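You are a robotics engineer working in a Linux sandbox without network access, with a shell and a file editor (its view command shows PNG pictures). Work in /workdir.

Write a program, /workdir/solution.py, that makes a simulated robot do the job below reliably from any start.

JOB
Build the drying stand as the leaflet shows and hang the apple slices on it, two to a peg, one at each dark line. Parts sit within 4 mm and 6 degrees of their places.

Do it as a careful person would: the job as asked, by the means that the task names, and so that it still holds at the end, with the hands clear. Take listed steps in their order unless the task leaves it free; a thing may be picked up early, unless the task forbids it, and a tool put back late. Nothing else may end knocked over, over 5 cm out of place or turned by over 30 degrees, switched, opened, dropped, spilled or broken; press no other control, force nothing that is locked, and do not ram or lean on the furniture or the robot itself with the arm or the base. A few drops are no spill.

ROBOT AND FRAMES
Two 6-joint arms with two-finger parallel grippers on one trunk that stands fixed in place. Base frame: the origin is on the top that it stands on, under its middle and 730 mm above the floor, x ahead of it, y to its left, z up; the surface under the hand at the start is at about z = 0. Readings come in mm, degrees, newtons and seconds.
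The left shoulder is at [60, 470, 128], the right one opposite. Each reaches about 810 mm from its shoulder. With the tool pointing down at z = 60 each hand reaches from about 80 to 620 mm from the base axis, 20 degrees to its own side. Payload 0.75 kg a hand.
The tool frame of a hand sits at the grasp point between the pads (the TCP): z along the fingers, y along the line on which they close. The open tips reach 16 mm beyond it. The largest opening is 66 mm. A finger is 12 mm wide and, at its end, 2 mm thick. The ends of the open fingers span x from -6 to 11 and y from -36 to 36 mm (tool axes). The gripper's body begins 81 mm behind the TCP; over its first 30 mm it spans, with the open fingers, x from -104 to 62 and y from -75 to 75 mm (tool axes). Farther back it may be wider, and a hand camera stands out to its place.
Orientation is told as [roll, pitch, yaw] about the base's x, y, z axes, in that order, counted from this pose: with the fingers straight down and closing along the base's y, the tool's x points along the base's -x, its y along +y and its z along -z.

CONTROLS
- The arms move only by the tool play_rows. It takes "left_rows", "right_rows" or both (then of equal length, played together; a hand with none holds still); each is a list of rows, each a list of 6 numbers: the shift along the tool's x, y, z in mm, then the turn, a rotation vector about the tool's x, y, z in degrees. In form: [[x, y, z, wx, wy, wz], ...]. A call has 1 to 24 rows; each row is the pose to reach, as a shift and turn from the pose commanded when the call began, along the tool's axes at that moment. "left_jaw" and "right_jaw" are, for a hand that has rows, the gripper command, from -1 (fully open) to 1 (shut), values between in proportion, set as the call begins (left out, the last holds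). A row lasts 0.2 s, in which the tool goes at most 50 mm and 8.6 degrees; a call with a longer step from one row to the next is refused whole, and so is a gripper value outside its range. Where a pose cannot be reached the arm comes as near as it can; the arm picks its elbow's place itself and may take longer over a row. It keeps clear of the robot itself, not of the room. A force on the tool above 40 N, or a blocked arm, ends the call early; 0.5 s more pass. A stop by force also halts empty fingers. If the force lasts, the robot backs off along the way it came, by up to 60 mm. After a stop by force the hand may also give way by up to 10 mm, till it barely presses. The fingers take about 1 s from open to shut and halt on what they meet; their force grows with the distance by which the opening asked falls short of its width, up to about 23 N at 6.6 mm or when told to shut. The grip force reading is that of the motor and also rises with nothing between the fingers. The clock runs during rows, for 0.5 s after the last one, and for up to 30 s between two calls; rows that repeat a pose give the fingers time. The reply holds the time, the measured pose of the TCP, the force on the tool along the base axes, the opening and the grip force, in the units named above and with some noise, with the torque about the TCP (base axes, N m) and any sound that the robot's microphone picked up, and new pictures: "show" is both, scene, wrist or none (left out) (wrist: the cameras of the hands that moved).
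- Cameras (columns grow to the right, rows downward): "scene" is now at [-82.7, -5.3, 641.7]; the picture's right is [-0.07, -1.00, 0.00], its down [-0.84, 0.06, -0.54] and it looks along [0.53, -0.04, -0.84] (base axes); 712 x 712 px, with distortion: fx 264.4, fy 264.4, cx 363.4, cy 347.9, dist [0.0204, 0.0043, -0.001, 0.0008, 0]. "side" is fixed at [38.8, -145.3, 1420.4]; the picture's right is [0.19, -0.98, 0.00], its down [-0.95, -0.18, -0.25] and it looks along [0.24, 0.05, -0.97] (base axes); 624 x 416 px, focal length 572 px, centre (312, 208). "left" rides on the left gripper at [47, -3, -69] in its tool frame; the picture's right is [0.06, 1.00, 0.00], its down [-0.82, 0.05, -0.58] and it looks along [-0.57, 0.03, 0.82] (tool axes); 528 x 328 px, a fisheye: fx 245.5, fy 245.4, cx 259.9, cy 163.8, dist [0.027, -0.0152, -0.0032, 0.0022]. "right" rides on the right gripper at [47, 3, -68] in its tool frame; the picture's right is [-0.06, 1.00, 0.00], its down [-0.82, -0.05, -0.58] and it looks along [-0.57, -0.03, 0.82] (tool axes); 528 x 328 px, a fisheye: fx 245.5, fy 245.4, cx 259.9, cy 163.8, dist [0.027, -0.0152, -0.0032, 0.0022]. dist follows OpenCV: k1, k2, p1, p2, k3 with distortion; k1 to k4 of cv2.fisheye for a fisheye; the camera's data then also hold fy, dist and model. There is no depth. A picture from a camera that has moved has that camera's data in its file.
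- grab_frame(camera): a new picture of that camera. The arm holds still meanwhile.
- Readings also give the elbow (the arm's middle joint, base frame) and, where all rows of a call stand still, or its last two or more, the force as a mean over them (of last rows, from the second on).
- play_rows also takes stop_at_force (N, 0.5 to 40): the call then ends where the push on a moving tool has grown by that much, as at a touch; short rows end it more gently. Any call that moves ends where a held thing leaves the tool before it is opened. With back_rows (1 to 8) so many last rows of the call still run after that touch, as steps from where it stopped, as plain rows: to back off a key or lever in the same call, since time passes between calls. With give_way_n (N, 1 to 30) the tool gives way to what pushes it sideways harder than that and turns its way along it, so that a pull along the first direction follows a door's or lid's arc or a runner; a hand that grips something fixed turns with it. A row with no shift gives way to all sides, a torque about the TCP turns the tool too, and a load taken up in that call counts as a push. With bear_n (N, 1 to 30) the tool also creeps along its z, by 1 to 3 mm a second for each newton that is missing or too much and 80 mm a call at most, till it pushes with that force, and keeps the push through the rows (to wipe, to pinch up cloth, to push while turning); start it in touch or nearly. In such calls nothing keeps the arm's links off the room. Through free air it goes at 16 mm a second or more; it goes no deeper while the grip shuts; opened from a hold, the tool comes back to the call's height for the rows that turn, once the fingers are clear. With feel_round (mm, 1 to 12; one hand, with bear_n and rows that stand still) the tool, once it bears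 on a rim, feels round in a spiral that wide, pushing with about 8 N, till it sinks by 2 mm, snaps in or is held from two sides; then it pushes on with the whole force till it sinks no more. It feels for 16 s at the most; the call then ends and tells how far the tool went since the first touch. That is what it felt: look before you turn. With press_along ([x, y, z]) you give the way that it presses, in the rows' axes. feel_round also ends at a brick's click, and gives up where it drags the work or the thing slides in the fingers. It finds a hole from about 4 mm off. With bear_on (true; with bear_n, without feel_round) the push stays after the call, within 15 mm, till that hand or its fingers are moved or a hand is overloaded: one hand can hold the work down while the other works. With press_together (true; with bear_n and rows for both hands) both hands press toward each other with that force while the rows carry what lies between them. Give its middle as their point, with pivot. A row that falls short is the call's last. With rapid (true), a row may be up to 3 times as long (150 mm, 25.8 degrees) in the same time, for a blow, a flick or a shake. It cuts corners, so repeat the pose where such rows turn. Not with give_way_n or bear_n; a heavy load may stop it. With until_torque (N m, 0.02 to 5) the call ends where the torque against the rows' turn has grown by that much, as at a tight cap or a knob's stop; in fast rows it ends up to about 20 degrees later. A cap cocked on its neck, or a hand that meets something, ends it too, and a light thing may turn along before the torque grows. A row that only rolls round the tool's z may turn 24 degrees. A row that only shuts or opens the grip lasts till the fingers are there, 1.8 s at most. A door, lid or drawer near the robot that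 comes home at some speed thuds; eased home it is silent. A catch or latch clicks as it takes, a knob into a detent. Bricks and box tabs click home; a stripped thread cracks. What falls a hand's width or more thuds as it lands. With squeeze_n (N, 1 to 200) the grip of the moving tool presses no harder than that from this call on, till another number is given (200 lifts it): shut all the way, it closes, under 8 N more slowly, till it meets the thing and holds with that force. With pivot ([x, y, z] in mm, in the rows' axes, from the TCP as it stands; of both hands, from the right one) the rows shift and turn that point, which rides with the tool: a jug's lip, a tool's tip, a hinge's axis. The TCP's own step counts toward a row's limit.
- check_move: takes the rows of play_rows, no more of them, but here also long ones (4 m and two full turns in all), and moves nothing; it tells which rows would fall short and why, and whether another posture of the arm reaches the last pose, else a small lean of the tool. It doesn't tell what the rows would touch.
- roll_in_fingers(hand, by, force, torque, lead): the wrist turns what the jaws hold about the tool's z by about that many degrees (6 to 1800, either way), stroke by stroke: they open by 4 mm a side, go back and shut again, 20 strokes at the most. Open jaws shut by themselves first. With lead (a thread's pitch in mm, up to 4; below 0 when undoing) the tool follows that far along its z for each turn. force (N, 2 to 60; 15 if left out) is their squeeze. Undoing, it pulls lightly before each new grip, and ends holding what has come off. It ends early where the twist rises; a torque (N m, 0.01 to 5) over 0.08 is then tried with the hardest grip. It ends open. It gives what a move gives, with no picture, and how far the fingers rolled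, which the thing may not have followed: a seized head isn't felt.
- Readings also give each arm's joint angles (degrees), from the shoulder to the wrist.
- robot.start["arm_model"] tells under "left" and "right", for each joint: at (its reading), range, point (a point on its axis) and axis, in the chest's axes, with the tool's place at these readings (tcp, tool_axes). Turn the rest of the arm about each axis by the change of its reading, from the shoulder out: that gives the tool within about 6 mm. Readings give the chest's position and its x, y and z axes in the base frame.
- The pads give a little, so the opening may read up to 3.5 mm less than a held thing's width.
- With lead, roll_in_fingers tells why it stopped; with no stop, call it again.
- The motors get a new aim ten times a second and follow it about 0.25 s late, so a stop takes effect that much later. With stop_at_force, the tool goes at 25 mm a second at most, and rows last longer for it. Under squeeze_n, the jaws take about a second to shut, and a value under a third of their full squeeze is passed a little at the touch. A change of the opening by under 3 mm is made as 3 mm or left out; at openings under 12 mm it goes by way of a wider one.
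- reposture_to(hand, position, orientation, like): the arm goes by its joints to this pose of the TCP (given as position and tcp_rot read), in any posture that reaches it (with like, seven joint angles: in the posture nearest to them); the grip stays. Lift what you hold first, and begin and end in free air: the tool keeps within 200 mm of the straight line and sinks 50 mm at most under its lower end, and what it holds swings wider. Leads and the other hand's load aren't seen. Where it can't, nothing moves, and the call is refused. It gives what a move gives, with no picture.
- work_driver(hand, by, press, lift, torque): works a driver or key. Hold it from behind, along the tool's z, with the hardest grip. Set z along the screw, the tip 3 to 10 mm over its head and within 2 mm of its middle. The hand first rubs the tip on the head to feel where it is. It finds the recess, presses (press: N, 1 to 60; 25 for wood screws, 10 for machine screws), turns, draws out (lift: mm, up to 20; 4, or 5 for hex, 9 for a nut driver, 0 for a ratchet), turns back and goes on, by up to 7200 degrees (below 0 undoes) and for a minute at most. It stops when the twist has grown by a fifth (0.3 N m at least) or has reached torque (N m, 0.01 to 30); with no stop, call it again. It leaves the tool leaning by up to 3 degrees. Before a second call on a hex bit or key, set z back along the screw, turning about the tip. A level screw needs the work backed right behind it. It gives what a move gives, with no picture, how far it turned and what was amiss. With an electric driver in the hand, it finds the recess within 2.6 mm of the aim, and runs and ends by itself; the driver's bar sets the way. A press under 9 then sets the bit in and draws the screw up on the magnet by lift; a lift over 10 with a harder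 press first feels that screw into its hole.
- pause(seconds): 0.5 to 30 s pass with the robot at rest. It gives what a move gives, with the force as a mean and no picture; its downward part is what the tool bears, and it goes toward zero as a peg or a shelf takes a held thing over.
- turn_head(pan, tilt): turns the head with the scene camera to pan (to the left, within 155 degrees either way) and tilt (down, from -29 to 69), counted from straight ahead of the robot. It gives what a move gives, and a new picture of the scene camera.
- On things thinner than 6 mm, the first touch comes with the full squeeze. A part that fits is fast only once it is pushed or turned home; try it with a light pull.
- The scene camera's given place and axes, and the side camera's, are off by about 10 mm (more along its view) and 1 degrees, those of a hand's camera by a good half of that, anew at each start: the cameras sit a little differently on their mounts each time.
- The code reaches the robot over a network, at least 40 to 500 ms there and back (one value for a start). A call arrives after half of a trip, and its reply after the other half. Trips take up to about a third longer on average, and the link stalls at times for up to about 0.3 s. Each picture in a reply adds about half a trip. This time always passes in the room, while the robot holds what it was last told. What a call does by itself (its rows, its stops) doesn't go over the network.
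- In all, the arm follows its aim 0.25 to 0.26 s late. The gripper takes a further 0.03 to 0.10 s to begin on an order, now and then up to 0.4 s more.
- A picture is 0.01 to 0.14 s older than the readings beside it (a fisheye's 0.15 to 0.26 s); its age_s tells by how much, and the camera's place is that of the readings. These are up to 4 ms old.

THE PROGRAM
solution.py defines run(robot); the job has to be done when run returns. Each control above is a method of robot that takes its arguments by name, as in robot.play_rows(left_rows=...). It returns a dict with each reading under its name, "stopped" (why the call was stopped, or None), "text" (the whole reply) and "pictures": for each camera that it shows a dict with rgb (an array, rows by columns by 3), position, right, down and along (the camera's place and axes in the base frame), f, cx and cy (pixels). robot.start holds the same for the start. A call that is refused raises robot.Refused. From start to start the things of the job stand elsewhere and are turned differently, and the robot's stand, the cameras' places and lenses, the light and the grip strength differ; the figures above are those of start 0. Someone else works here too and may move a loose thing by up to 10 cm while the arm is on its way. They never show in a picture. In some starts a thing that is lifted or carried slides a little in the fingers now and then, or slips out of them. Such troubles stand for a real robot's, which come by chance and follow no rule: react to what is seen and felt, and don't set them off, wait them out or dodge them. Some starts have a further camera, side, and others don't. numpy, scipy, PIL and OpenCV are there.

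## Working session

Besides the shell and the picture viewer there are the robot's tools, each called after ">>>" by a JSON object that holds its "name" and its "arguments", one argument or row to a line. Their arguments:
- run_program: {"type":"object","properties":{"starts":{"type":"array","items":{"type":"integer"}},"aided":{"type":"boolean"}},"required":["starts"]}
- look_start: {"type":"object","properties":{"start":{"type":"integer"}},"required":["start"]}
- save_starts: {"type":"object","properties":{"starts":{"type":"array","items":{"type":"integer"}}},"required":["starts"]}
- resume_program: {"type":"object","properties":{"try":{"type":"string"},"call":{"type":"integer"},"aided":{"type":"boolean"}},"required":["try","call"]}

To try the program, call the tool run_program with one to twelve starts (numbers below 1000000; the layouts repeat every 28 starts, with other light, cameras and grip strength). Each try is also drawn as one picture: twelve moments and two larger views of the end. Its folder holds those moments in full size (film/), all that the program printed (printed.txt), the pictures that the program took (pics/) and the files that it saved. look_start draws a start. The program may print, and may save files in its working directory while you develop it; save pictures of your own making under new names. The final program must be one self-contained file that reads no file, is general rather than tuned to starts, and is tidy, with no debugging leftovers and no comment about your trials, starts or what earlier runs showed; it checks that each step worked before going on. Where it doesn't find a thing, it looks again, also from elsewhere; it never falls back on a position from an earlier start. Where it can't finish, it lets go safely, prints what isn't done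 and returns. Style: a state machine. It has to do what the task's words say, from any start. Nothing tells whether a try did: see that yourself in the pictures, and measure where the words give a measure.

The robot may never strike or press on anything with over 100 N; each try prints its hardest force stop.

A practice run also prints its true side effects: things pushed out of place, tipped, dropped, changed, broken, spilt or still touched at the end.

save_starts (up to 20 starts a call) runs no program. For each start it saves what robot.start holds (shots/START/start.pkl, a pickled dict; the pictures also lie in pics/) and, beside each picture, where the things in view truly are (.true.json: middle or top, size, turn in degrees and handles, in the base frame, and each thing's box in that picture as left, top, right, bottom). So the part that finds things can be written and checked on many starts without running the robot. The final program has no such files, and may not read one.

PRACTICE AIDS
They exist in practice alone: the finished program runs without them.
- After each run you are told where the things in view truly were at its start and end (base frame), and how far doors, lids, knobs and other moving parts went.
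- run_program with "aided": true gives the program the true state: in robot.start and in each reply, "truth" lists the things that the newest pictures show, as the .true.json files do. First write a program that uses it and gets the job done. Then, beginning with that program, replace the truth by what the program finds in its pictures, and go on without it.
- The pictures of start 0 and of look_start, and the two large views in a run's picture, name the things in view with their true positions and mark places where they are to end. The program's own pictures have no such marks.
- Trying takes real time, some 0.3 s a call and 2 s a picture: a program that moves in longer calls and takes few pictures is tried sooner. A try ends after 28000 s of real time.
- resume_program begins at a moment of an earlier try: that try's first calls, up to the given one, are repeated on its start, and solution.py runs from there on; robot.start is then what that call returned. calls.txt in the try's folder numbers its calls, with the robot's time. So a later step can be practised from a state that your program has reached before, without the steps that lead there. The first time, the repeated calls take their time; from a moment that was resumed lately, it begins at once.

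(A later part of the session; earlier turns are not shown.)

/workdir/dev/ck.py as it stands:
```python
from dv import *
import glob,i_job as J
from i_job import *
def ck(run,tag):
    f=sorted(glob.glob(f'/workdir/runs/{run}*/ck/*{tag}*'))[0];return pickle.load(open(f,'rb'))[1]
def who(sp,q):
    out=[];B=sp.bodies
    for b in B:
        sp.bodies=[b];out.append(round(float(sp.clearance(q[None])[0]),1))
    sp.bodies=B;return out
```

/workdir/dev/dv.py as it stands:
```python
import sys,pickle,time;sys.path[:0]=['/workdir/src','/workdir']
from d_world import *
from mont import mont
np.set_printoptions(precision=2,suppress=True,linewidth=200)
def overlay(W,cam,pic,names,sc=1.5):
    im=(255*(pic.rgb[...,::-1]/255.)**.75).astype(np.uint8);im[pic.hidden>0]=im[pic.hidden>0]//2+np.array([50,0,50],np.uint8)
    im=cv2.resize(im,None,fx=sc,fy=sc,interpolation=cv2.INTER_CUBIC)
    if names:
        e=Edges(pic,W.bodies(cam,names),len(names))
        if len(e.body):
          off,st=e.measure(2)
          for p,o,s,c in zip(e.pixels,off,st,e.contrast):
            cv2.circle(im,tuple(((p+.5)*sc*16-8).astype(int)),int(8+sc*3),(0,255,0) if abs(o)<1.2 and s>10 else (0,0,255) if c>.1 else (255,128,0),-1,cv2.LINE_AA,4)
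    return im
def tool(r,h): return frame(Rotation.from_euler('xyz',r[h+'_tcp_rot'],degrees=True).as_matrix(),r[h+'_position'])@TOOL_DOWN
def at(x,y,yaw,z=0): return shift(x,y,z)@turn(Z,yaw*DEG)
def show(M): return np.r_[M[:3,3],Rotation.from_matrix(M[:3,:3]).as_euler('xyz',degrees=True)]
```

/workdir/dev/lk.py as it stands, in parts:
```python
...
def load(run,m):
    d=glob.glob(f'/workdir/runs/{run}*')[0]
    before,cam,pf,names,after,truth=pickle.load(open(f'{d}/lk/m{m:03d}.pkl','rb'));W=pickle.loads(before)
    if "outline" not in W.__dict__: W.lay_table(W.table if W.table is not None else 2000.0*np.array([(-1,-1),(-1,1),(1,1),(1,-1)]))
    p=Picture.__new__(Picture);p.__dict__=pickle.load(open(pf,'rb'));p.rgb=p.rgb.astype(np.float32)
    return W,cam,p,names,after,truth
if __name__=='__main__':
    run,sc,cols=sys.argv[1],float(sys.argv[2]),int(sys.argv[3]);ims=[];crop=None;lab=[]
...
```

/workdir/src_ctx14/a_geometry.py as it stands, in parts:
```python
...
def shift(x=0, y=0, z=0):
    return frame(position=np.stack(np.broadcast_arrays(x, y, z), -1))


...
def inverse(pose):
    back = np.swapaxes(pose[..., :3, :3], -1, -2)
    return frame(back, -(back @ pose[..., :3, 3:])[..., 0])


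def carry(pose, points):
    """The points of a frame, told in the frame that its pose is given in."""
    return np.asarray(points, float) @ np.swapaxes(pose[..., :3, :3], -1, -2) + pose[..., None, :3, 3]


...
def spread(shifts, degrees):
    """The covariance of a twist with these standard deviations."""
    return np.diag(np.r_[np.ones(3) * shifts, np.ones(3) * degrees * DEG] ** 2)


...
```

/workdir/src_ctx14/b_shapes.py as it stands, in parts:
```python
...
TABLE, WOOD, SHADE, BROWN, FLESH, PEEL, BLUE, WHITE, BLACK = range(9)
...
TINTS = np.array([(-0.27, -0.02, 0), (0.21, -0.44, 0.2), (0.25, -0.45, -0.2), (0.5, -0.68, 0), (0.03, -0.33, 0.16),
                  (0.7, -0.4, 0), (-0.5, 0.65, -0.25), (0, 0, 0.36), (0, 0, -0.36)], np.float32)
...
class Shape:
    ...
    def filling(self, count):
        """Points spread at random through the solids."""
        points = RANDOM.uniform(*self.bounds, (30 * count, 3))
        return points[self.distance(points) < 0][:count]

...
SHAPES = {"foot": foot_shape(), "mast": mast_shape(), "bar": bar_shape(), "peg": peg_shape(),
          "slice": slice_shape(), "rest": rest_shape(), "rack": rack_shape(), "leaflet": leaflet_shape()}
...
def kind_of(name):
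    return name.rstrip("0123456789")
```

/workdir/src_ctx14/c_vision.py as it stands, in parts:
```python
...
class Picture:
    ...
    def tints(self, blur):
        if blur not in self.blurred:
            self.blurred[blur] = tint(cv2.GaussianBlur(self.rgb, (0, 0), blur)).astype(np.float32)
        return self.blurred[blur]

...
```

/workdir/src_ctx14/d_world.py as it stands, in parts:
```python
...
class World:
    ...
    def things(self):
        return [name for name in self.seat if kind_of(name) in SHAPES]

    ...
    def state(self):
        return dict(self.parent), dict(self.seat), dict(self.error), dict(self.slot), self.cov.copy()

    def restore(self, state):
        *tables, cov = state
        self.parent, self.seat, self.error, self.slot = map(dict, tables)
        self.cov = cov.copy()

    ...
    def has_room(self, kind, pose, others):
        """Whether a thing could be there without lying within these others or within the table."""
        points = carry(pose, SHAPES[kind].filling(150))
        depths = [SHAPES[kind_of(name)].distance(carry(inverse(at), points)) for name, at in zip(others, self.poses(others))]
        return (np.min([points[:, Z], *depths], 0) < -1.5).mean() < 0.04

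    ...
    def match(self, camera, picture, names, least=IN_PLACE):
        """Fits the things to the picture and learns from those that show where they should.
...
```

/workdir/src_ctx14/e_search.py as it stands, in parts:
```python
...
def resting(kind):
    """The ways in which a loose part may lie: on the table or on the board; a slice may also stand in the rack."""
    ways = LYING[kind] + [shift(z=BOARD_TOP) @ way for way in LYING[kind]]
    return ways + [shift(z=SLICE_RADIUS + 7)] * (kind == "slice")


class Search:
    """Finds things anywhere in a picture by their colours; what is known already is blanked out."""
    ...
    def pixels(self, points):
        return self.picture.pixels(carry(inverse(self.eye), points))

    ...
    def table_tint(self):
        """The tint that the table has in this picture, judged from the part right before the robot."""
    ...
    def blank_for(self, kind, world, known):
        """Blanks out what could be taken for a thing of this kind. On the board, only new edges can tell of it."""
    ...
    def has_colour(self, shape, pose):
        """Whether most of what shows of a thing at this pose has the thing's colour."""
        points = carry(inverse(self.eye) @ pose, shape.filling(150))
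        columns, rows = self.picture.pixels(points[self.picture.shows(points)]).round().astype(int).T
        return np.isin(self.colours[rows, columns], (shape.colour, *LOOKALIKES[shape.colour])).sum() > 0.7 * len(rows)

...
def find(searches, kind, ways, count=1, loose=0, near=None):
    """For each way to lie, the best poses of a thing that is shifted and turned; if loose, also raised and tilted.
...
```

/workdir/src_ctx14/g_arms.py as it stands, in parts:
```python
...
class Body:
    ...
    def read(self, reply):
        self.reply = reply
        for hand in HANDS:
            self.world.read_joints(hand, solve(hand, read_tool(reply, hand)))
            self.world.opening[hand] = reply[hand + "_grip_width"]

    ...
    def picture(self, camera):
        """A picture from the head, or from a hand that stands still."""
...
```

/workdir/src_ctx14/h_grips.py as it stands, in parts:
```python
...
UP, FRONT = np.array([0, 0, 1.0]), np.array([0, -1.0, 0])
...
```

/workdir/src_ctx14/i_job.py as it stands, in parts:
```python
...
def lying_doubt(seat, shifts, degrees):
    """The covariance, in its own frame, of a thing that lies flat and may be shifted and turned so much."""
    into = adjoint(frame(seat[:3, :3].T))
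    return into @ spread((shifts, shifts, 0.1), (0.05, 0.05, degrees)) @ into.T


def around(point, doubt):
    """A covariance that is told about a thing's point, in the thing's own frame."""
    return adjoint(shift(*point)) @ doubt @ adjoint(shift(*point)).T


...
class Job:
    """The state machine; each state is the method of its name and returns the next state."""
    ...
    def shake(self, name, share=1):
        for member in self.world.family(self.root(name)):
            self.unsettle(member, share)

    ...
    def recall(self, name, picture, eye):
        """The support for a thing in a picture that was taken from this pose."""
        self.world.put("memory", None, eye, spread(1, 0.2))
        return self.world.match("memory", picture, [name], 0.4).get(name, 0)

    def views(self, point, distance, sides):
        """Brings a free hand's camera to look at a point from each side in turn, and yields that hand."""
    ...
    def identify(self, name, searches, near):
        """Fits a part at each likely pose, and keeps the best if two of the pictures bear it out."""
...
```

```bash
sleep 120; cat /tmp/p.txt; cd /workdir; sed -n '1205,1262p' runs/041_start20/log.txt | grep -v " m " | cut -c1-150; sed -n '1262,$p' runs/041_start20/log.txt | grep -E "^==|Trouble|seated|unseen" | cut -c1-80 | head -50
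```

```text
041_start3/ [(-103, -90, 22, 22), (-103, -90, 45, 22)]
041_start7/ []
peg total 152 stuck 64 freed 34
(-103, -90, 45, 22) 15
(-5, 90, 22, 22) 8
(-103, 90, -22, 22) 4
(-5, -90, 22, 22) 2
(-5, 90, 45, 22) 2
(-5, 90, 0, 22) 1
(-103, -90, -45, 22) 1
(-103, 90, 0, 22) 1
== c559 t1186 real1326 CHOOSE slice0 inner line of peg 2 None
== c559 t1186 real1326 INSPECT slice0 inner line of peg 2 None
      c560 r moved 220.7 miss 4.08 mm 0.68 deg [ 0.16  0.24  0.41  0.3  -0.01 -0.18] [ 1 -1  1 -1  1  1]
   m841 c561 r foot:0.96 mast:0.98 bar:0.98 p0:0.96 p1:0.89 p2:0.96 p3:0.98
      c562 r moved 97.4 miss 1.49 mm 0.27 deg [ 0.01 -0.21  0.22 -0.02  0.13  0.24] [ 1  1 -1 -1  1 -1]
   m842 c563 r foot:0.99 mast:0.77 bar:0.98 p0:0.99 p1:0.98 p2:0.98
== c563 t1205 real1337 CHOOSE slice0 inner line of peg 2 None
== c563 t1205 real1337 PICK slice0 inner line of peg 2 None
      c565 r moved 342.1 miss 3.90 mm 0.61 deg [ 0.03 -0.05 -0.55  0.11 -0.02  0.19] [ 1 -1  1  1 -1 -1]
   m843 c566 r s0:0.93
      c567 r moved 41.7 miss 4.26 mm 0.23 deg [-0.13  0.06  0.7   0.03 -0.58 -0.49] [ 1  1  1 -1 -1 -1]
   m844 c568 r s0:0.96
      c569 r moved 10.2 miss 2.87 mm 0.13 deg [-0.05  0.02 -0.56  0.1   0.49  0.05] [ 1  1  1  1 -1  1]
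      c570 r moved 9.0 miss 1.85 mm 0.18 deg [-0.   -0.12 -0.14  0.07  0.21  0.2 ] [ 1  1  1  0 -1 -1]
      c571 r moved 1.5 miss 0.35 mm 0.18 deg [-0.02 -0.06  0.05  0.07 -0.03  0.13] [ 0  1  1 -1 -1 -1]
      c575 r moved 41.3 miss 3.67 mm 0.26 deg [ 0.01  0.41  0.02 -0.06 -0.17 -0.12] [ 0 -1 -1  0  1  1]
   m845 c576 r s0:0.97
== c576 t1228 real1356 DECIDE slice0 inner line of peg 2 right
== c576 t1228 real1357 HAND_OVER slice0 inner line of peg 2 right
      c578 r moved 368.5 miss 1.52 mm 0.28 deg [ 0.04 -0.03 -0.26 -0.18  0.11 -0.01] [ 1  1  1 -1 -1 -1]
   m846 c580 r s0:0.89
      c582 l moved 437.9 miss 2.19 mm 0.62 deg [-0.06  0.06 -0.02  0.43  0.41 -0.4 ] [-1  1 -1 -1 -1 -1]
   m847 c583 l s0:0.87
      c584 l moved 54.7 miss 0.81 mm 0.11 deg [-0.03  0.03 -0.15  0.06 -0.04 -0.05] [-1  1 -1  1 -1 -1]
   m848 c585 l s0:0.60
      c586 l moved 15.6 miss 0.72 mm 0.34 deg [-0.17 -0.16  0.12  0.33 -0.32 -0.1 ] [-1  1 -1 -1 -1  1]
      c587 l moved 6.9 miss 3.82 mm 0.72 deg [ 0.4  -0.11  0.17 -0.69 -0.14  0.28] [-1  1 -1 -1 -1 -1]
      c588 l moved 0.1 miss 3.86 mm 0.56 deg [ 0.43  0.01 -0.09 -0.37  0.15 -0.08] [-1  1 -1  1  1 -1]
      c589 l moved 1.1 miss 3.84 mm 0.70 deg [ 0.33 -0.07  0.13 -0.18 -0.3   0.7 ] [-1  0  1  1 -1  1]
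      c590 l moved 0.3 miss 3.57 mm 0.59 deg [ 0.3  -0.03  0.02 -0.   -0.23  0.42] [-1  1 -1  1  1 -1]
      c591 l moved 1.2 miss 2.68 mm 0.20 deg [ 0.34 -0.03  0.01 -0.17  0.21  0.07] [-1  1 -1  0  1 -1]
      c592 l moved 1.0 miss 2.60 mm 0.45 deg [ 0.21 -0.06  0.11  0.14 -0.13 -0.26] [-1  1  0  1 -1  0]
      c593 l moved 0.4 miss 2.19 mm 0.26 deg [ 0.27  0.04  0.01 -0.1   0.19 -0.05] [-1  1 -1 -1  1  1]
      c598 r moved 59.6 miss 1.41 mm 0.40 deg [-0.26 -0.07  0.39  0.41 -0.08 -0.13] [-1 -1 -1  1  1  0]
      c599 r moved 370.7 miss 1.84 mm 0.27 deg [ 0.09 -0.22 -0.15  0.    0.1   0.04] [-1 -1  1 -1  1  1]
   m849 c600 l s0:0.84
== c600 t1275 real1402 DECIDE slice0 inner line of peg 2 left
== c600 t1275 real1402 HAND_OVER slice0 inner line of peg 2 left
      c601 l moved 120.4 miss 8.11 mm 1.45 deg [-1.01  0.35 -0.14  0.3   0.42 -0.71] [ 1 -1  1  1  1 -1]
   m850 c603 l s0:0.90
      c606 r moved 450.3 miss 4.13 mm 0.49 deg [-0.11  0.39  0.15 -0.04 -0.08  0.21] [ 1  1  1 -1 -1  1]
   m851 c607 r s0:0.92
      c608 r moved 70.0 miss 2.16 mm 0.50 deg [ 0.16 -0.13  0.28 -0.31  0.   -0.1 ] [-1  1 -1 -1 -1 -1]
   m852 c609 r s0:0.45
      c610 r moved 18.0 miss 0.70 mm 0.29 deg [-0.    0.02  0.07 -0.2   0.32  0.16] [-1  1 -1 -1 -1 -1]
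      c611 r moved 8.4 miss 1.31 mm 0.20 deg [ 0.1  -0.07 -0.12  0.15 -0.02 -0.38] [-1  1 -1 -1 -1 -1]
Trouble in HAND_OVER: the fingers missed the slice0
== c614 t1308 real1436 RECOVER slice0 inner line of peg 2 left
      c620 r moved 49.3 miss 1.16 mm 0.41 deg [-0.02  0.17 -0.2   0.19 -0.08  0.28] [ 1 -1  1  1  1  1]
      c622 r moved 476.8 miss 2.45 mm 0.97 deg [-0.06 -0.45 -0.13  0.09 -0.39  0.01] [-1 -1 -1  1  1 -1]
      c623 l moved 413.0 miss 1.59 mm 0.58 deg [-0.29 -0.34  0.02  0.14 -0.12  0.09] [ 1 -1  1  1  1  1]
   m853 c624 l s0:0.14
   m854 c624 l s0:0.23
== c624 t1332 real1460 PUT_DOWN slice0 inner line of peg 2 left
      c625 l moved 288.4 miss 3.66 mm 0.36 deg [ 0.11  0.84 -0.57 -0.21  0.03  0.11] [ 1  1  1 -1 -1  1]
== c637 t1354 real1481 CHOOSE slice0 inner line of peg 2 None
== c637 t1354 real1481 SEEK slice0 inner line of peg 2 None
Trouble in SEEK: the slice0 is nowhere to be seen
== c672 t1481 real1609 RECOVER slice0 inner line of peg 2 None
== c679 t1501 real1619 SURVEY slice0 inner line of peg 2 None
== c680 t1501 real1622 CHOOSE slice0 inner line of peg 2 None
== c680 t1501 real1622 SEEK slice0 inner line of peg 2 None
Trouble in SEEK: the slice0 is nowhere to be seen
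== c717 t1631 real1748 RECOVER slice0 inner line of peg 2 None
== c724 t1650 real1758 SURVEY slice0 inner line of peg 2 None
== c725 t1650 real1759 CHOOSE slice0 inner line of peg 2 None
== c725 t1650 real1759 SEEK slice0 inner line of peg 2 None
Trouble in SEEK: the slice0 is nowhere to be seen
== c762 t1782 real1888 RECOVER slice0 inner line of peg 2 None
== c769 t1802 real1898 SURVEY slice0 inner line of peg 2 None
== c770 t1802 real1900 CHOOSE slice0 inner line of peg 2 None
== c770 t1802 real1900 SEEK slice0 inner line of peg 2 None
== c783 t1846 real1945 CHOOSE slice0 inner line of peg 2 None
== c783 t1846 real1945 INSPECT slice0 inner line of peg 2 None
== c789 t1870 real1958 CHOOSE slice0 inner line of peg 2 None
== c789 t1870 real1958 PICK slice0 inner line of peg 2 None
== c802 t1895 real1975 DECIDE slice0 inner line of peg 2 left
== c802 t1895 real1976 HAND_OVER slice0 inner line of peg 2 left
== c821 t1937 real2018 DECIDE slice0 inner line of peg 2 right
== c821 t1937 real2018 BRING slice0 inner line of peg 2 right
== c824 t1946 real2028 LINE_UP slice0 inner line of peg 2 right
== c830 t1953 real2036 THREAD slice0 inner line of peg 2 right
== c835 t1962 real2046 RELEASE slice0 inner line of peg 2 right
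unseen [ 0.  -0.2  0.  -0.   0.  -0. ]
== c840 t1970 real2054 CHOOSE slice0 inner line of peg 2 None
== c840 t1970 real2054 CHECK slice0 inner line of peg 2 None
seated [-0.1  2.5 -0.  -1.3  0.   1.1]
unseen [ 0.  0.  0. -0.  0.  0.]
unseen [ 0.  0.  0.  0. -0.  0.]
== c848 t1996 real2073 CHOOSE slice0 inner line of peg 2 None
== c848 t1996 real2073 PICK slice0 inner line of peg 4 None
== c860 t2018 real2095 DECIDE slice4 inner line of peg 4 right
== c860 t2018 real2095 BRING slice4 inner line of peg 4 right
== c864 t2032 real2109 LINE_UP slice4 inner line of peg 4 right
== c871 t2040 real2117 THREAD slice4 inner line of peg 4 right
== c876 t2049 real2126 RELEASE slice4 inner line of peg 4 right
seated [-0.3  1.4 -0.3 -0.4  0.   0.3]
== c881 t2057 real2133 CHOOSE slice4 inner line of peg 4 None
== c881 t2057 real2133 PICK slice4 inner line of peg 1 None
== c895 t2084 real2155 DECIDE slice1 inner line of peg 1 right
== c895 t2084 real2155 BRING slice1 inner line of peg 1 right
== c898 t2096 real2167 LINE_UP slice1 inner line of peg 1 right
== c904 t2103 real2175 THREAD slice1 inner line of peg 1 right
== c909 t2112 real2185 RELEASE slice1 inner line of peg 1 right
seated [-0.9 -0.4 -0.1  0.3 -0.   0.3]
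```

```bash
cd /workdir/dev; python lk.py 041_start20 1.0 3 845 846 847 848 849 850 851 852 853r; python - <<'E'
import pickle
log=pickle.load(open('/workdir/runs/041_start20/calls.pkl','rb'))
for n,name,k,r in log:
    if 571<=n<=575 or 585<=n<=598 or 610<=n<=618:
        print(n,[a for a in k if 'rows' in a][0][0] if name=='play_rows' else name,k.get('left_jaw',k.get('right_jaw','')),'L',r['left_grip_width'],r['left_grasp_force'],r['left_wrist_force'],'R',r['right_grip_width'],r['right_grasp_force'],r['right_wrist_force'],[l for l in r['text'].split('\n') if 'heard' in l])
E
```

```text
571 r  L 35.7 0.0 [-0.3, -0.8, 0.5] R 29.8 0.1 [0.8, 0.3, 3.1] []
572 r  L 35.7 0.0 [0.0, 0.6, 0.1] R 29.8 0.0 [3.1, 1.2, -0.7] []
573 r 1.0 L 35.7 0.2 [0.0, 0.1, -0.4] R 19.3 5.9 [6.4, 2.4, 1.1] []
574 r 1.0 L 35.7 0.0 [-0.8, -0.4, 0.4] R 19.3 5.8 [5.9, 1.4, 1.1] []
575 r  L 35.7 0.1 [0.2, -0.2, 0.3] R 19.3 6.1 [0.5, -0.3, -3.6] []
585 l  L 23.5 0.0 [-2.8, 3.9, -0.6] R 19.3 5.3 [1.3, 1.0, 0.6] []
586 l  L 23.5 0.1 [-4.1, 5.5, -1.7] R 19.3 5.5 [1.1, 1.1, 0.1] []
587 l  L 23.5 0.0 [-5.1, 8.6, -2.2] R 19.3 5.7 [1.8, -1.4, 1.2] []
588 l  L 23.5 0.0 [-2.2, 5.2, 0.1] R 19.3 6.1 [0.8, -0.9, 0.5] []
589 l  L 24.1 1.8 [3.5, -1.5, 2.7] R 19.3 5.6 [1.0, 0.4, -2.6] []
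590 l  L 23.5 0.1 [0.4, 4.2, 0.9] R 19.3 6.4 [1.3, -2.0, 0.5] []
591 l  L 23.5 0.0 [-0.5, 4.2, 0.4] R 19.3 6.2 [0.2, -1.0, -0.4] []
592 l  L 23.7 0.7 [0.1, 4.4, 0.7] R 19.3 6.2 [-0.7, -2.1, -2.8] []
593 l  L 23.5 0.1 [-2.1, 7.9, -0.3] R 19.3 6.0 [-0.6, -3.0, -0.6] []
594 l  L 23.7 0.1 [-1.1, 4.7, -0.7] R 19.3 5.9 [-0.1, -1.4, -1.9] []
595 l 1.0 L 7.1 15.0 [1.9, 1.8, 1.3] R 19.7 7.6 [-0.1, -2.5, -1.6] []
596 l 1.0 L 7.1 15.3 [1.6, 2.6, 1.7] R 19.7 7.8 [-0.6, -2.1, -1.3] []
597 r 0.09090909090909094 L 7.1 15.3 [2.2, 2.1, 1.6] R 29.8 0.1 [-0.6, -0.9, -0.9] []
598 r  L 7.1 15.5 [0.4, 1.2, 0.6] R 29.8 0.1 [-0.3, 0.7, -3.0] []
610 r  L 7.1 15.5 [0.1, 1.2, -0.5] R 23.7 0.1 [-0.8, -4.7, 0.3] []
611 r  L 7.1 15.4 [-0.3, 0.5, 1.1] R 23.7 0.5 [-1.9, -5.0, -0.9] []
612 r  L 7.1 15.5 [-0.2, 1.5, -0.4] R 23.7 0.1 [0.9, 0.9, 0.3] []
613 r 1.0 L 6.3 12.4 [0.0, 0.6, 0.0] R 19.5 7.0 [0.9, 1.7, -0.7] []
614 r 1.0 L 6.3 13.0 [-0.4, -0.5, -0.5] R 19.5 6.4 [-0.5, 2.5, -1.1] []
615 r  L 6.3 13.0 [0.6, -0.7, 0.1] R 19.5 6.8 [-0.6, -0.9, -0.9] []
616 l  L 6.3 12.8 [-1.1, 2.2, -2.0] R 19.5 6.9 [-0.4, -1.0, -0.9] []
617 l 1.0 L 6.3 12.7 [-0.8, 2.0, -1.1] R 19.5 7.1 [-0.8, -0.7, -0.3] []
618 l 1.0 L 6.3 12.9 [-0.8, 2.6, -1.8] R 19.5 6.2 [-1.1, -0.6, -1.7] []
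```

View /workdir/v/a.png

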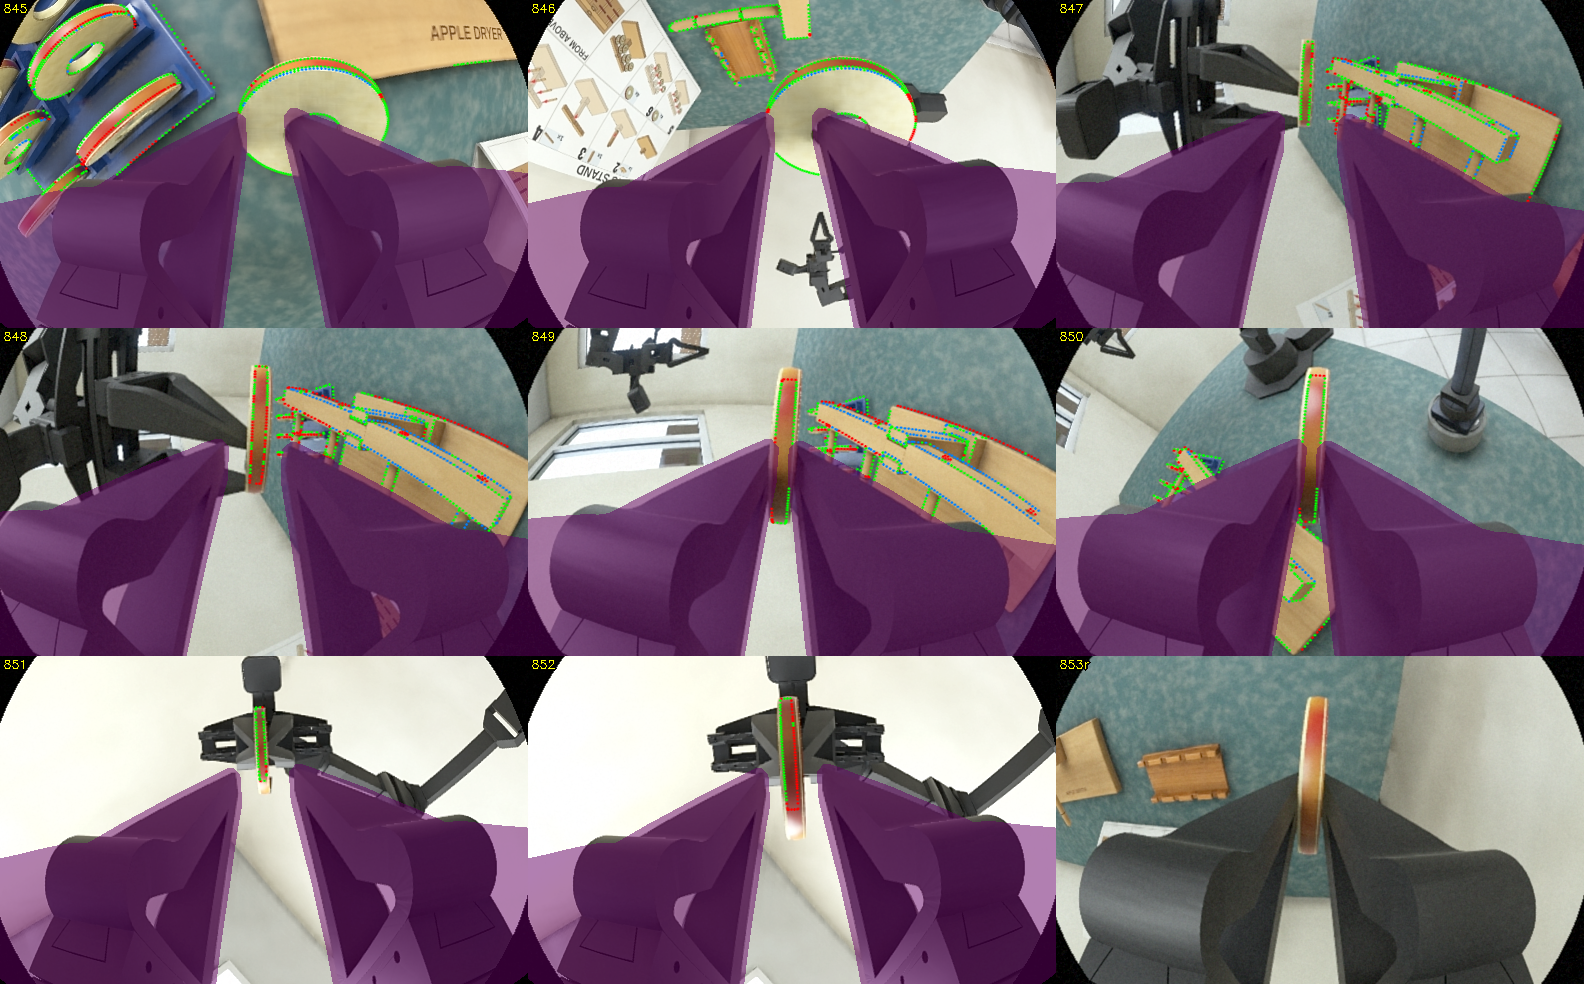

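```bash
cd /workdir/dev; grep -n "def slice_slide" -A32 ../src/*.py | cut -d- -f3- | cut -c1-150; cat > t100.py <<'E'
from lk import *
from ck import ck
from i_job import *
prev=None
for m in range(845,854):
    W,cam,p,names,after,truth=load('041_start20',m)
    h=W.parent['slice0'];b=W.seat['slice0'][:3,3].round(1);a=after['s']['slice0'][:3,3].round(1)
    print(m,cam,h,'seat before',b,'after',a)
E
python t100.py; grep -c "HAND_OVER slice" ../runs/04[02]*/log.txt | tr '\n' ' ' | sed 's/..\/runs\///g; s/\/log.txt//g'
```

```text
../src/c_vision.py:80:def slice_slide(picture, view):
    """How far a slice that is seen edge on has slid in its plane, if the two ends of its peel show."""
    eye = inverse(view)[:3, 3]
    if abs(eye[Y]) > 15:
        return None
    eye, beyond = eye * (1, 0, 1), np.arange(-80, 81) * 0.1 * DEG
    ahead, half = np.arctan2(-eye[X], -eye[Z]), np.arcsin(min(SLICE_RADIUS / np.linalg.norm(eye), 0.9))
    rim = eye + SLICE_RADIUS / np.tan(half) * turn(Y, ahead + np.outer((-1, 1), half + beyond))[..., None, :3, Z]
    profile = sample(picture.rgb, picture.pixels(carry(view, rim + np.linspace((0, -1.5, 0), (0, 1.5, 0), 7)))).mean(2)
    red, beyond = tint(profile)[..., 0], beyond[6:-6]
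    like_peel = np.clip((red[:, :-12] - red[:, 12:]) / 0.1, 0, 1) * np.clip(red[:, :-12] / 0.2 - 1, 0.3, 1)
    score = np.linalg.norm(profile[:, 9:-3] - profile[:, 3:-9], axis=2) * like_peel * np.exp(-(beyond / (5 * DEG)) ** 2)
    if score.max(1).min() < 15:
        return None
    first, second = beyond[score.argmax(1)]
    if min(first, second) > -1.05 * DEG:
        return np.zeros(3)
    return eye + SLICE_RADIUS / np.sin(half + (first + second) / 2) * turn(Y, ahead + (second - first) / 2)[:3, Z]


def cast(bodies, rays, shrink=0):
    """For rays of the camera: the depth and the number of the first body met (-1 for none)."""
    depth, first = np.full(len(rays), np.inf), np.full(len(rays), -1)
    for number, (shape, view) in enumerate(bodies):
        middle = carry(view, [shape.middle])[0]
        near = np.nonzero(middle @ middle - np.maximum(rays @ middle, 0) ** 2 < shape.size ** 2)[0]
        if len(near):
            reach = shape.cast(inverse(view)[:3, 3], rays[near] @ view[:3, :3], shrink)
            closer = reach < depth[near]
            depth[near[closer]], first[near[closer]] = reach[closer], number
    return depth, first


845 right camera right seat before [-0.  21.2 14. ] after [ 1.7 19.8 15.9]
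846 right camera right seat before [ 1.7 19.8 15.9] after [ 1.6 19.7 16.3]
847 left camera right seat before [21.  14.6 10.4] after [20.1 14.7  9.2]
848 left camera right seat before [20.1 14.7  9.2] after [18.8 15.   8.9]
849 left camera left seat before [ 0.  0. 34.] after [-1.1  0.4 30.4]
850 left camera left seat before [-1.1  0.4 30.4] after [ 0.8  0.4 29. ]
851 right camera left seat before [ 0.8 -0.8 -6.1] after [ 1.  -0.8 -6.7]
852 right camera left seat before [ 1.  -0.8 -6.7] after [ 1.  -0.8 -6.7]
853 left camera left seat before [ 1.  -0.8 -6.7] after [ 1.  -0.8 -6.7]
040_start169:0 040_start177:0 040_start178:0 040_start179:0 040_start180:0 040_start181:0 040_start182:0 040_start183:0 040_start184:0 040_start185:0 040_start186:0 040_start187:0 042_start1:0 042_start11:0 042_start12:1 042_start16:0 042_start19:0 042_start4:0 042_start6:0 042_start8:0 
```

```bash
cd /workdir/dev; grep -n "^IN_PLACE" ../src/*.py; cat > t101.py <<'E'
from lk import *
import i_job as J,re,os
from i_job import *
for d in sorted(glob.glob('/workdir/runs/04[12]_*')):
    run=os.path.basename(d)+'/';state=None;last=None;seen=set();out=[]
    for line in open(d+'/log.txt'):
        if line.startswith('=='):
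            w=line.split();state=w[4];part=w[5];giver=w[-1];last=None
        m=re.match(r'\s+m(\d+) c(\d+) ([lr]) ',line)
        if m and state=='HAND_OVER' and part.startswith('slice'):
            try: W,cam,p,names,after,truth=load(run,int(m[1]))
            except FileNotFoundError: continue
            if W.parent[part]!=giver: continue
            if cam.startswith(giver): last=after['s'][part];continue
            if m[2] in seen or last is None: continue
            seen.add(m[2]);jump=gap(last,W.seat[part])[0];W.seat[part]=last.copy()
            j=J.Job.__new__(J.Job);j.world=W;j.picture=p;j.part=part
            start=W.state();r=[]
            for share in (0,1,3):
                W.restore(start);j.shake(part,share);r.append((W.match(cam,p,[part]).get(part,0),gap(last,W.seat[part])[0]))
            out.append('m%s jump %.0f: '%(m[1],jump)+' '.join('%.2f(%.0f)'%x for x in r))
    if out: print(run,*out,sep='\n   ')
E
sed -i 's#glob.glob(f./workdir/runs/{run}\*.)\[0\]#glob.glob(f"/workdir/runs/{run}"+("" if run[-1]=="/" else "*"))[0]#' lk.py; python t101.py
```

```text
../src/d_world.py:9:IN_PLACE = 0.55
041_start10/
   m437 jump 0: 0.94(1) 0.96(3) 0.96(4)
   m438 jump 1: 0.70(0) 0.97(0) 0.96(1)
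   m441 jump 0: 0.58(0) 0.71(1) 0.67(1)
   m442 jump 0: 0.64(0) 0.73(1) 0.63(7)
041_start15/
   m437 jump 0: 0.97(0) 1.00(1) 0.99(2)
   m438 jump 0: 0.93(0) 1.00(1) 1.00(2)
   m441 jump 0: 0.92(0) 0.93(0) 0.90(4)
   m442 jump 0: 0.90(0) 0.91(1) 0.91(2)
041_start2/
   m350 jump 0: 0.72(0) 0.86(2) 0.88(2)
   m351 jump 0: 0.74(0) 0.93(0) 0.96(1)
   m354 jump 0: 0.75(0) 0.80(1) 0.78(2)
   m355 jump 0: 0.62(0) 0.71(1) 0.59(1)
   m393 jump 12: 0.82(4) 0.85(5) 0.84(6)
   m394 jump 10: 0.70(4) 0.69(4) 0.88(15)
   m397 jump 0: 0.92(0) 0.92(1) 0.93(1)
   m398 jump 0: 0.96(0) 0.95(1) 0.72(5)
041_start20/
   m847 jump 21: 0.91(2) 0.88(2) 0.90(3)
   m848 jump 20: 0.95(2) 0.95(4) 0.98(8)
   m851 jump 35: 0.81(3) 0.84(4) 0.87(6)
   m852 jump 36: 0.78(1) 0.91(5) 0.87(7)
   m1585 jump 0: 0.88(0) 0.91(1) 0.94(4)
   m1586 jump 0: 0.83(0) 0.83(2) 0.82(6)
041_start5/
   m857 jump 0: 0.03(0) 0.92(6) 0.93(8)
   m859 jump 6: 0.97(5) 0.96(5) 0.99(6)
   m862 jump 0: 0.78(0) 0.78(1) 0.75(3)
   m863 jump 0: 0.84(0) 0.84(2) 0.84(2)
042_start12/
   m1097 jump 0: 0.97(0) 0.94(3) 0.96(4)
   m1098 jump 0: 0.85(0) 0.93(1) 0.96(1)
```

```bash
cd /workdir/dev; cat > t102.py <<'E'
"""replays identify() on the logged SEEK pictures"""
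from lk import *
import i_job as J,re,os
from i_job import *
def episodes(run):
    L=open(f'/workdir/runs/{run}log.txt').read().split('\n');state=None;views={};E=[];inid=False
    for line in L:
        if line.startswith('=='):
            w=line.split();state=w[4];c=int(w[1][1:]);views={};inid=False
            if state=='SEEK': c0=c
            if state=='DECIDE':
                for e in E: e.setdefault('ok',e is E[-1])
        if line.startswith('Trouble in PICK') or line.startswith('Trouble in SEEK'):
            for e in E: e.setdefault('ok',None if 'no hand' in line and e is E[-1] else False)
        m=re.match(r'\s+m(\d+) c(\d+) ([lrm]) ',line)
        if m and state=='SEEK':
            if m[3]=='m':
                if not inid: E.append(dict(c=c0,views=list(views.values())));views={}
                inid=True
            else: inid=False;views[m[2]]=int(m[1])
    return E
def build(run,e):
    j=pickle.load(open(glob.glob(f'/workdir/runs/{run}ck/{e["c"]:04d}_SEEK*')[0],'rb'))[1];S=[];name=j.lost[0]
    for m in e['views']:
        W,cam,p,names,after,truth=load(run,m);W.match(cam,p,names);known=[o for o in W.things() if o not in j.lost]
        s=Search(p,W.pose(cam));s.blank_for(kind_of(name),W,known);S.append(s)
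    j.world=W
    A=sum(np.eye(3)-np.outer(s.eye[:3,2],s.eye[:3,2]) for s in S);return j,name,S
if __name__=='__main__':
  run=sys.argv[1]
  for e in episodes(run):
    if len(sys.argv)>2 and e['c']!=int(sys.argv[2]): continue
    j,name,S=build(run,e);W=j.world;kind=kind_of(name);shape=SHAPES[kind];known=[o for o in W.things() if o not in j.lost]
    near=carry(W.pose(name),[shape.middle])[0]*(1,1,0)+30*UP;start=W.state();print(e)
    for loose in (0,1):
        poses=[p for p in find(S,kind,resting(kind),8,loose,near) if W.has_room(kind,p,known) and sum(s.has_colour(shape,p) for s in S)>1]
        for pose,flip in itertools.product(poses[:6],FLIPS[kind]):
            W.restore(start);doubt=spread(3,4) if loose else lying_doubt(pose@flip,2,3);doubt=doubt+spread(0.04*np.ptp(shape.bounds,axis=0),0.3)
            W.put(name,None,pose@flip,around(shape.middle,doubt));sup=[j.recall(name,s.picture,s.eye) for s in S*2][len(S):];P=W.seat[name]
            if np.mean(sorted(sup)[-2:])>.55: print('   ',loose,np.round(sup,2),carry(P,[shape.middle])[0].round(1),P[2,:3].round(2),'room',W.has_room(kind,P,known),[bool(s.has_colour(shape,P)) for s in S])
E
python t102.py 042_start12/ 714; python t102.py 041_start5/ 227;  python t102.py 041_start5/ 312
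```

```text
{'c': 714, 'views': [741, 745, 748], 'ok': False}
{'c': 714, 'views': [787, 790, 793], 'ok': False}
{'c': 714, 'views': [838, 841, 844], 'ok': False}
{'c': 714, 'views': [883, 887, 890], 'ok': False}
{'c': 714, 'views': [959, 962, 965], 'ok': False}
{'c': 227, 'views': [211, 214, 217], 'ok': False}
    0 [0.69 0.66 0.  ] [501.1 -91.3  30.5] [-0. -0.  1.] room True [True, True, False]
    0 [0.79 0.58 1.  ] [498.9 -85.9  30.7] [-0.  0. -1.] room True [True, True, True]
    0 [0.06 0.64 0.59] [ 399.1 -117.6   30.4] [ 0. -0.  1.] room True [True, True, True]
    0 [0.06 0.66 0.6 ] [ 399.3 -117.7   30.5] [-0. -0. -1.] room True [True, True, True]
    0 [0.   0.57 0.58] [ 343.5 -117.9   30.6] [0. 0. 1.] room True [True, True, True]
    0 [0.05 0.61 0.68] [ 341.1 -117.8   30.6] [-0. -0. -1.] room True [True, True, True]
    1 [0.93 0.94 0.  ] [491.5 -68.2  21.2] [0.03 0.18 0.98] room True [True, True, True]
    1 [0.78 0.8  0.69] [489.3 -72.6  28. ] [ 0.02 -0.23 -0.97] room True [True, True, True]
{'c': 312, 'views': [610, 613, 617], 'ok': True}
    0 [0.83 0.47 0.77] [490.5 -68.4  29.9] [0. 0. 1.] room True [True, True, True]
    0 [0.72 0.52 0.69] [492.8 -72.9  30. ] [ 0. -0. -1.] room True [True, True, True]
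    0 [0.   0.59 0.83] [ 398.9 -116.4   30.4] [-0.  0.  1.] room True [True, True, True]
    0 [0.   0.56 0.76] [ 401.9 -116.5   30.5] [-0. -0. -1.] room True [True, True, True]
    1 [0.56 0.64 0.44] [ 532.7 -130.6   27. ] [-0.56  0.05 -0.83] room True [True, True, True]
```

```bash
cd /workdir/dev; sed -n '452,463p;572,581p;674,683p;802,811p' ../runs/041_start5/log.txt | grep -E " [lr] (p|f|b|m)[a-z0-9]*:" | cut -c1-100; python lk.py 042_start12 1.0 3 741r 745r 748r 787r 790r 793r; cp ../v/a.png ../v/b.png
```

```text
   m290 c239 r p1:0.68
   m291 c239 r p1:0.72
   m292 c239 r p1:0.85
   m293 c241 r p1:0.37
   m294 c241 r p1:0.37
   m295 c241 r p1:0.38
   m398 c262 r p1:0.02
   m399 c262 r p1:0.02
   m400 c262 r p1:0.02
   m487 c284 l p1:0.06
   m488 c284 l p1:0.03
   m489 c284 l p1:0.00
   m599 c302 r p1:0.60
   m600 c302 r p1:0.58
   m601 c302 r p1:0.55
   m602 c304 r p1:0.54
   m603 c304 r p1:0.19
   m604 c304 r p1:0.18
```

View /workdir/v/b.png

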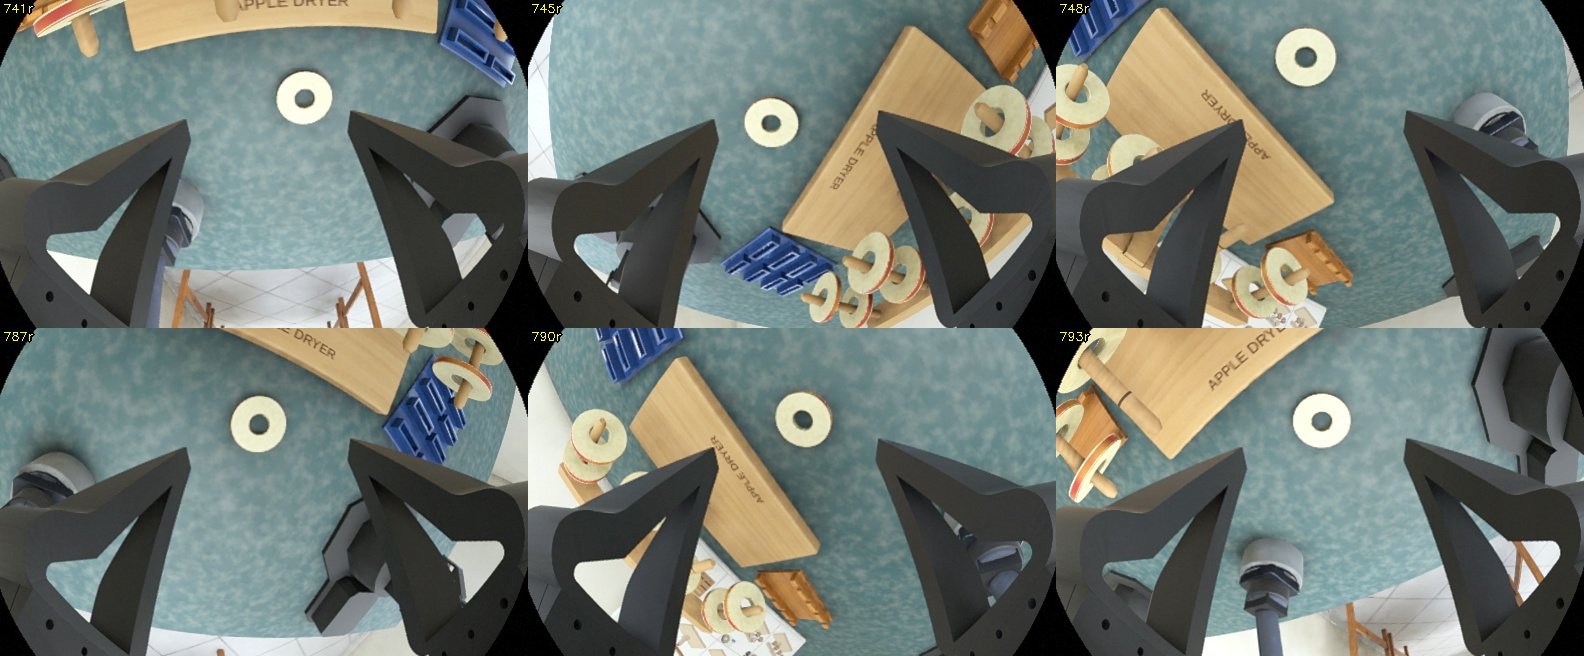

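```bash
cd /workdir/dev; grep -n "TINTS =" -A4 ../src/*.py | cut -c1-170; grep -n "WOOD, " ../src/b_shapes.py | head -3; cat > t103.py <<'E'
from t102 import *
run='042_start12/'
for e in episodes(run)[:2]:
    j,name,S=build(run,e);P=shift(148,-194,0)@LYING['slice'][0]
    for s in S:
        pts=carry(inverse(s.eye)@P,SHAPES['slice'].filling(150));c,r=s.picture.pixels(pts).round().astype(int).T
        print(np.bincount(s.colours[r,c],minlength=9),np.median(s.picture.tints(0.6)[r,c],0).round(2),np.median(s.picture.rgb[r,c],0),(TINTS[TABLE]-s.table_tint()).round(2))
E
python t103.py
```

```text
../src/b_shapes.py:7:TINTS = np.array([(-0.27, -0.02, 0), (0.21, -0.44, 0.2), (0.25, -0.45, -0.2), (0.5, -0.68, 0), (0.03, -0.33, 0.16),
../src/b_shapes.py-8-                  (0.7, -0.4, 0), (-0.5, 0.65, -0.25), (0, 0, 0.36), (0, 0, -0.36)], np.float32)
../src/b_shapes.py-9-
../src/b_shapes.py-10-BOARD_TOP, SOCKET_TOP, SOCKET_Y = 25, 58, 55
../src/b_shapes.py-11-MAST_HEIGHT, FORK_FLOOR = 145, 115
--
../src/e_search.py:5:MORE_TINTS = ((BLUE, (-0.3, 0.36, 0.05)), (PEEL, (0.9, -0.15, -0.05)), (BLACK, (-0.04, 0.12, -0.12)))
../src/e_search.py-6-FAINT_EDGE = 0.02
../src/e_search.py-7-LABEL = [(x, y, BOARD_TOP) for x, y in ((-56, -68), (56, -68), (56, -52), (-56, -52))]
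../src/e_search.py-8-LOOKALIKES = {WOOD: (SHADE, FLESH), FLESH: (PEEL, WOOD), BLUE: (FLESH, PEEL), BROWN: (WOOD, SHADE)}
../src/e_search.py-9-
5:TABLE, WOOD, SHADE, BROWN, FLESH, PEEL, BLUE, WHITE, BLACK = range(9)
[150   0   0   0   0   0   0   0   0] [-0.22  0.    0.13] [100. 124. 124.] [-0.03 -0.02 -0.04]
[101   0   0   0   0   0   0   0  49] [-0.2  -0.01  0.13] [ 95.5 126.  126.5] [-0.01 -0.02 -0.07]
[150   0   0   0   0   0   0   0   0] [-0.22  0.    0.15] [104.  130.5 131. ] [-0.04 -0.02 -0.08]
[  0   0   0   0   0   0   0   0 150] [-0.03 -0.11 -0.57] [17. 17. 15.] [-0.04  0.01  0.06]
[150   0   0   0   0   0   0   0   0] [-0.21 -0.01  0.02] [77. 96. 94.] [-0.02  0.01  0.13]
[46 39  9 50  3  0  0  0  3] [ 0.26 -0.45 -0.21] [59.  49.5 42. ] [0.01 0.01 0.09]
```

```bash
cd /workdir/dev; cat > t103.py <<'E'
from t102 import *
run='042_start12/'
for e in episodes(run)[:2]:
    j,name,S=build(run,e);P=shift(148,-194,0)@LYING['slice'][0]
    for s in S:
        pts=carry(inverse(s.eye)@P,SHAPES['slice'].filling(150));c,r=s.picture.pixels(pts).round().astype(int).T
        print(s.eye[:3,3].round(),np.median(c),np.median(r),np.bincount(s.colours[r,c],minlength=9),np.median(s.picture.tints(0.6)[r,c],0).round(2),np.median(s.picture.rgb[r,c],0),(TINTS[TABLE]-s.table_tint()).round(2))
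E
python t103.py; sed -n 1,8p lk.py; grep -n "tweak\|^def\|^from\|^import" t102.py
```

```text
[247. -14. 291.] 213.0 234.0 [150   0   0   0   0   0   0   0   0] [-0.22  0.    0.13] [100. 124. 124.] [-0.03 -0.02 -0.04]
[ 77. -86. 300.] 112.0 141.0 [101   0   0   0   0   0   0   0  49] [-0.2  -0.01  0.13] [ 95.5 126.  126.5] [-0.01 -0.02 -0.07]
[225. -73. 296.] 281.0 256.5 [150   0   0   0   0   0   0   0   0] [-0.22  0.    0.15] [104.  130.5 131. ] [-0.04 -0.02 -0.08]
[451. 177. 271.] 370.5 183.5 [  0   0   0   0   0   0   0   0 150] [-0.03 -0.11 -0.57] [17. 17. 15.] [-0.04  0.01  0.06]
[320. 213. 277.] 86.0 55.5 [150   0   0   0   0   0   0   0   0] [-0.21 -0.01  0.02] [77. 96. 94.] [-0.02  0.01  0.13]
[223.   4. 257.] 311.5 -194.0 [46 39  9 50  3  0  0  0  3] [ 0.26 -0.45 -0.21] [59.  49.5 42. ] [0.01 0.01 0.09]
"""python lk.py RUN scale cols [crop=x0,y0,x1,y1] m1 m2r(raw) m3n(rematch) ..."""
from dv import *
import i_job,glob
def load(run,m):
    d=glob.glob(f"/workdir/runs/{run}"+("" if run[-1]=="/" else "*"))[0]
    before,cam,pf,names,after,truth=pickle.load(open(f'{d}/lk/m{m:03d}.pkl','rb'));W=pickle.loads(before)
    if "outline" not in W.__dict__: W.lay_table(W.table if W.table is not None else 2000.0*np.array([(-1,-1),(-1,1),(1,1),(1,-1)]))
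    p=Picture.__new__(Picture);p.__dict__=pickle.load(open(pf,'rb'));p.rgb=p.rgb.astype(np.float32)
2:from lk import *
3:import i_job as J,re,os
4:from i_job import *
5:def episodes(run):
22:def build(run,e):
```

```bash
cd /workdir/dev; cat > t104.py <<'E'
from t102 import *
run='042_start12/'
print(episodes(run)[:8])
for m in (741,787):
    W,cam,p,names,after,truth=load(run,m);print(cam,names,W.pose(cam)[:3,3].round(),W.pose('foot')[:3,3].round())
E
python t104.py | cut -c1-900
```

```text
[{'c': 49, 'views': [84, 89, 92], 'ok': True}, {'c': 192, 'views': [267, 272, 275], 'ok': True}, {'c': 294, 'views': [389, 392, 395], 'ok': True}, {'c': 421, 'views': [490, 494, 498], 'ok': True}, {'c': 551, 'views': [589, 592, 597], 'ok': True}, {'c': 617, 'views': [662, 665, 670], 'ok': True}, {'c': 714, 'views': [741, 745, 748], 'ok': False}, {'c': 714, 'views': [787, 790, 793], 'ok': False}]
right camera ['foot', 'mast', 'bar', 'peg0', 'slice5', 'slice7', 'peg1', 'slice4', 'slice6', 'peg2', 'slice1', 'peg3', 'slice0', 'slice2'] [ 241. -151.  261.] [ 312. -178.   -0.]
right camera ['foot', 'mast', 'bar', 'peg0', 'slice5', 'slice7', 'peg1', 'slice4', 'slice6', 'peg2', 'slice1', 'peg3', 'slice0', 'slice2'] [ 149. -111.  263.] [ 311. -178.    0.]
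```

```bash
cd /workdir/dev; sed -i 's/episodes(run)\[:2\]/episodes(run)[6:8]/' t103.py; python t103.py
```

```text
[ 241. -151.  261.] 306.0 97.5 [  1   0   0   0   9   0   0 137   3] [-0.   -0.11  0.42] [255. 255. 226.] [-0.03 -0.02 -0.12]
[113. -76. 262.] 242.5 123.0 [ 1  0  0  0 50  0  0 98  1] [-0.   -0.18  0.39] [242. 243. 203.] [-0.03 -0.02 -0.09]
[ 114. -224.  264.] 250.0 55.5 [  1   0   0   0  25   0   0 124   0] [-0.   -0.17  0.38] [237. 239. 200.] [-0.01 -0.01 -0.05]
[ 149. -111.  263.] 259.0 93.0 [  0   0   0   0 101   0   0  49   0] [-0.   -0.19  0.36] [228. 229. 188.] [-0.02 -0.02 -0.07]
[  38. -227.  249.] 276.5 91.0 [  0   0   1   0 145   0   0   4   0] [ 0.01 -0.22  0.35] [223.  221.5 176. ] [-0.   -0.01 -0.04]
[ 221. -235.  262.] 263.5 95.0 [  1   0   1   0  12   0   0 136   0] [-0.   -0.09  0.42] [255. 255. 232.] [-0.05 -0.02 -0.15]
```

```bash
cd /workdir/dev; python lk.py 041_start5 1.0 3 211r 214r 217r 292 295 400 489 601 602
```

```text
(no output)
```

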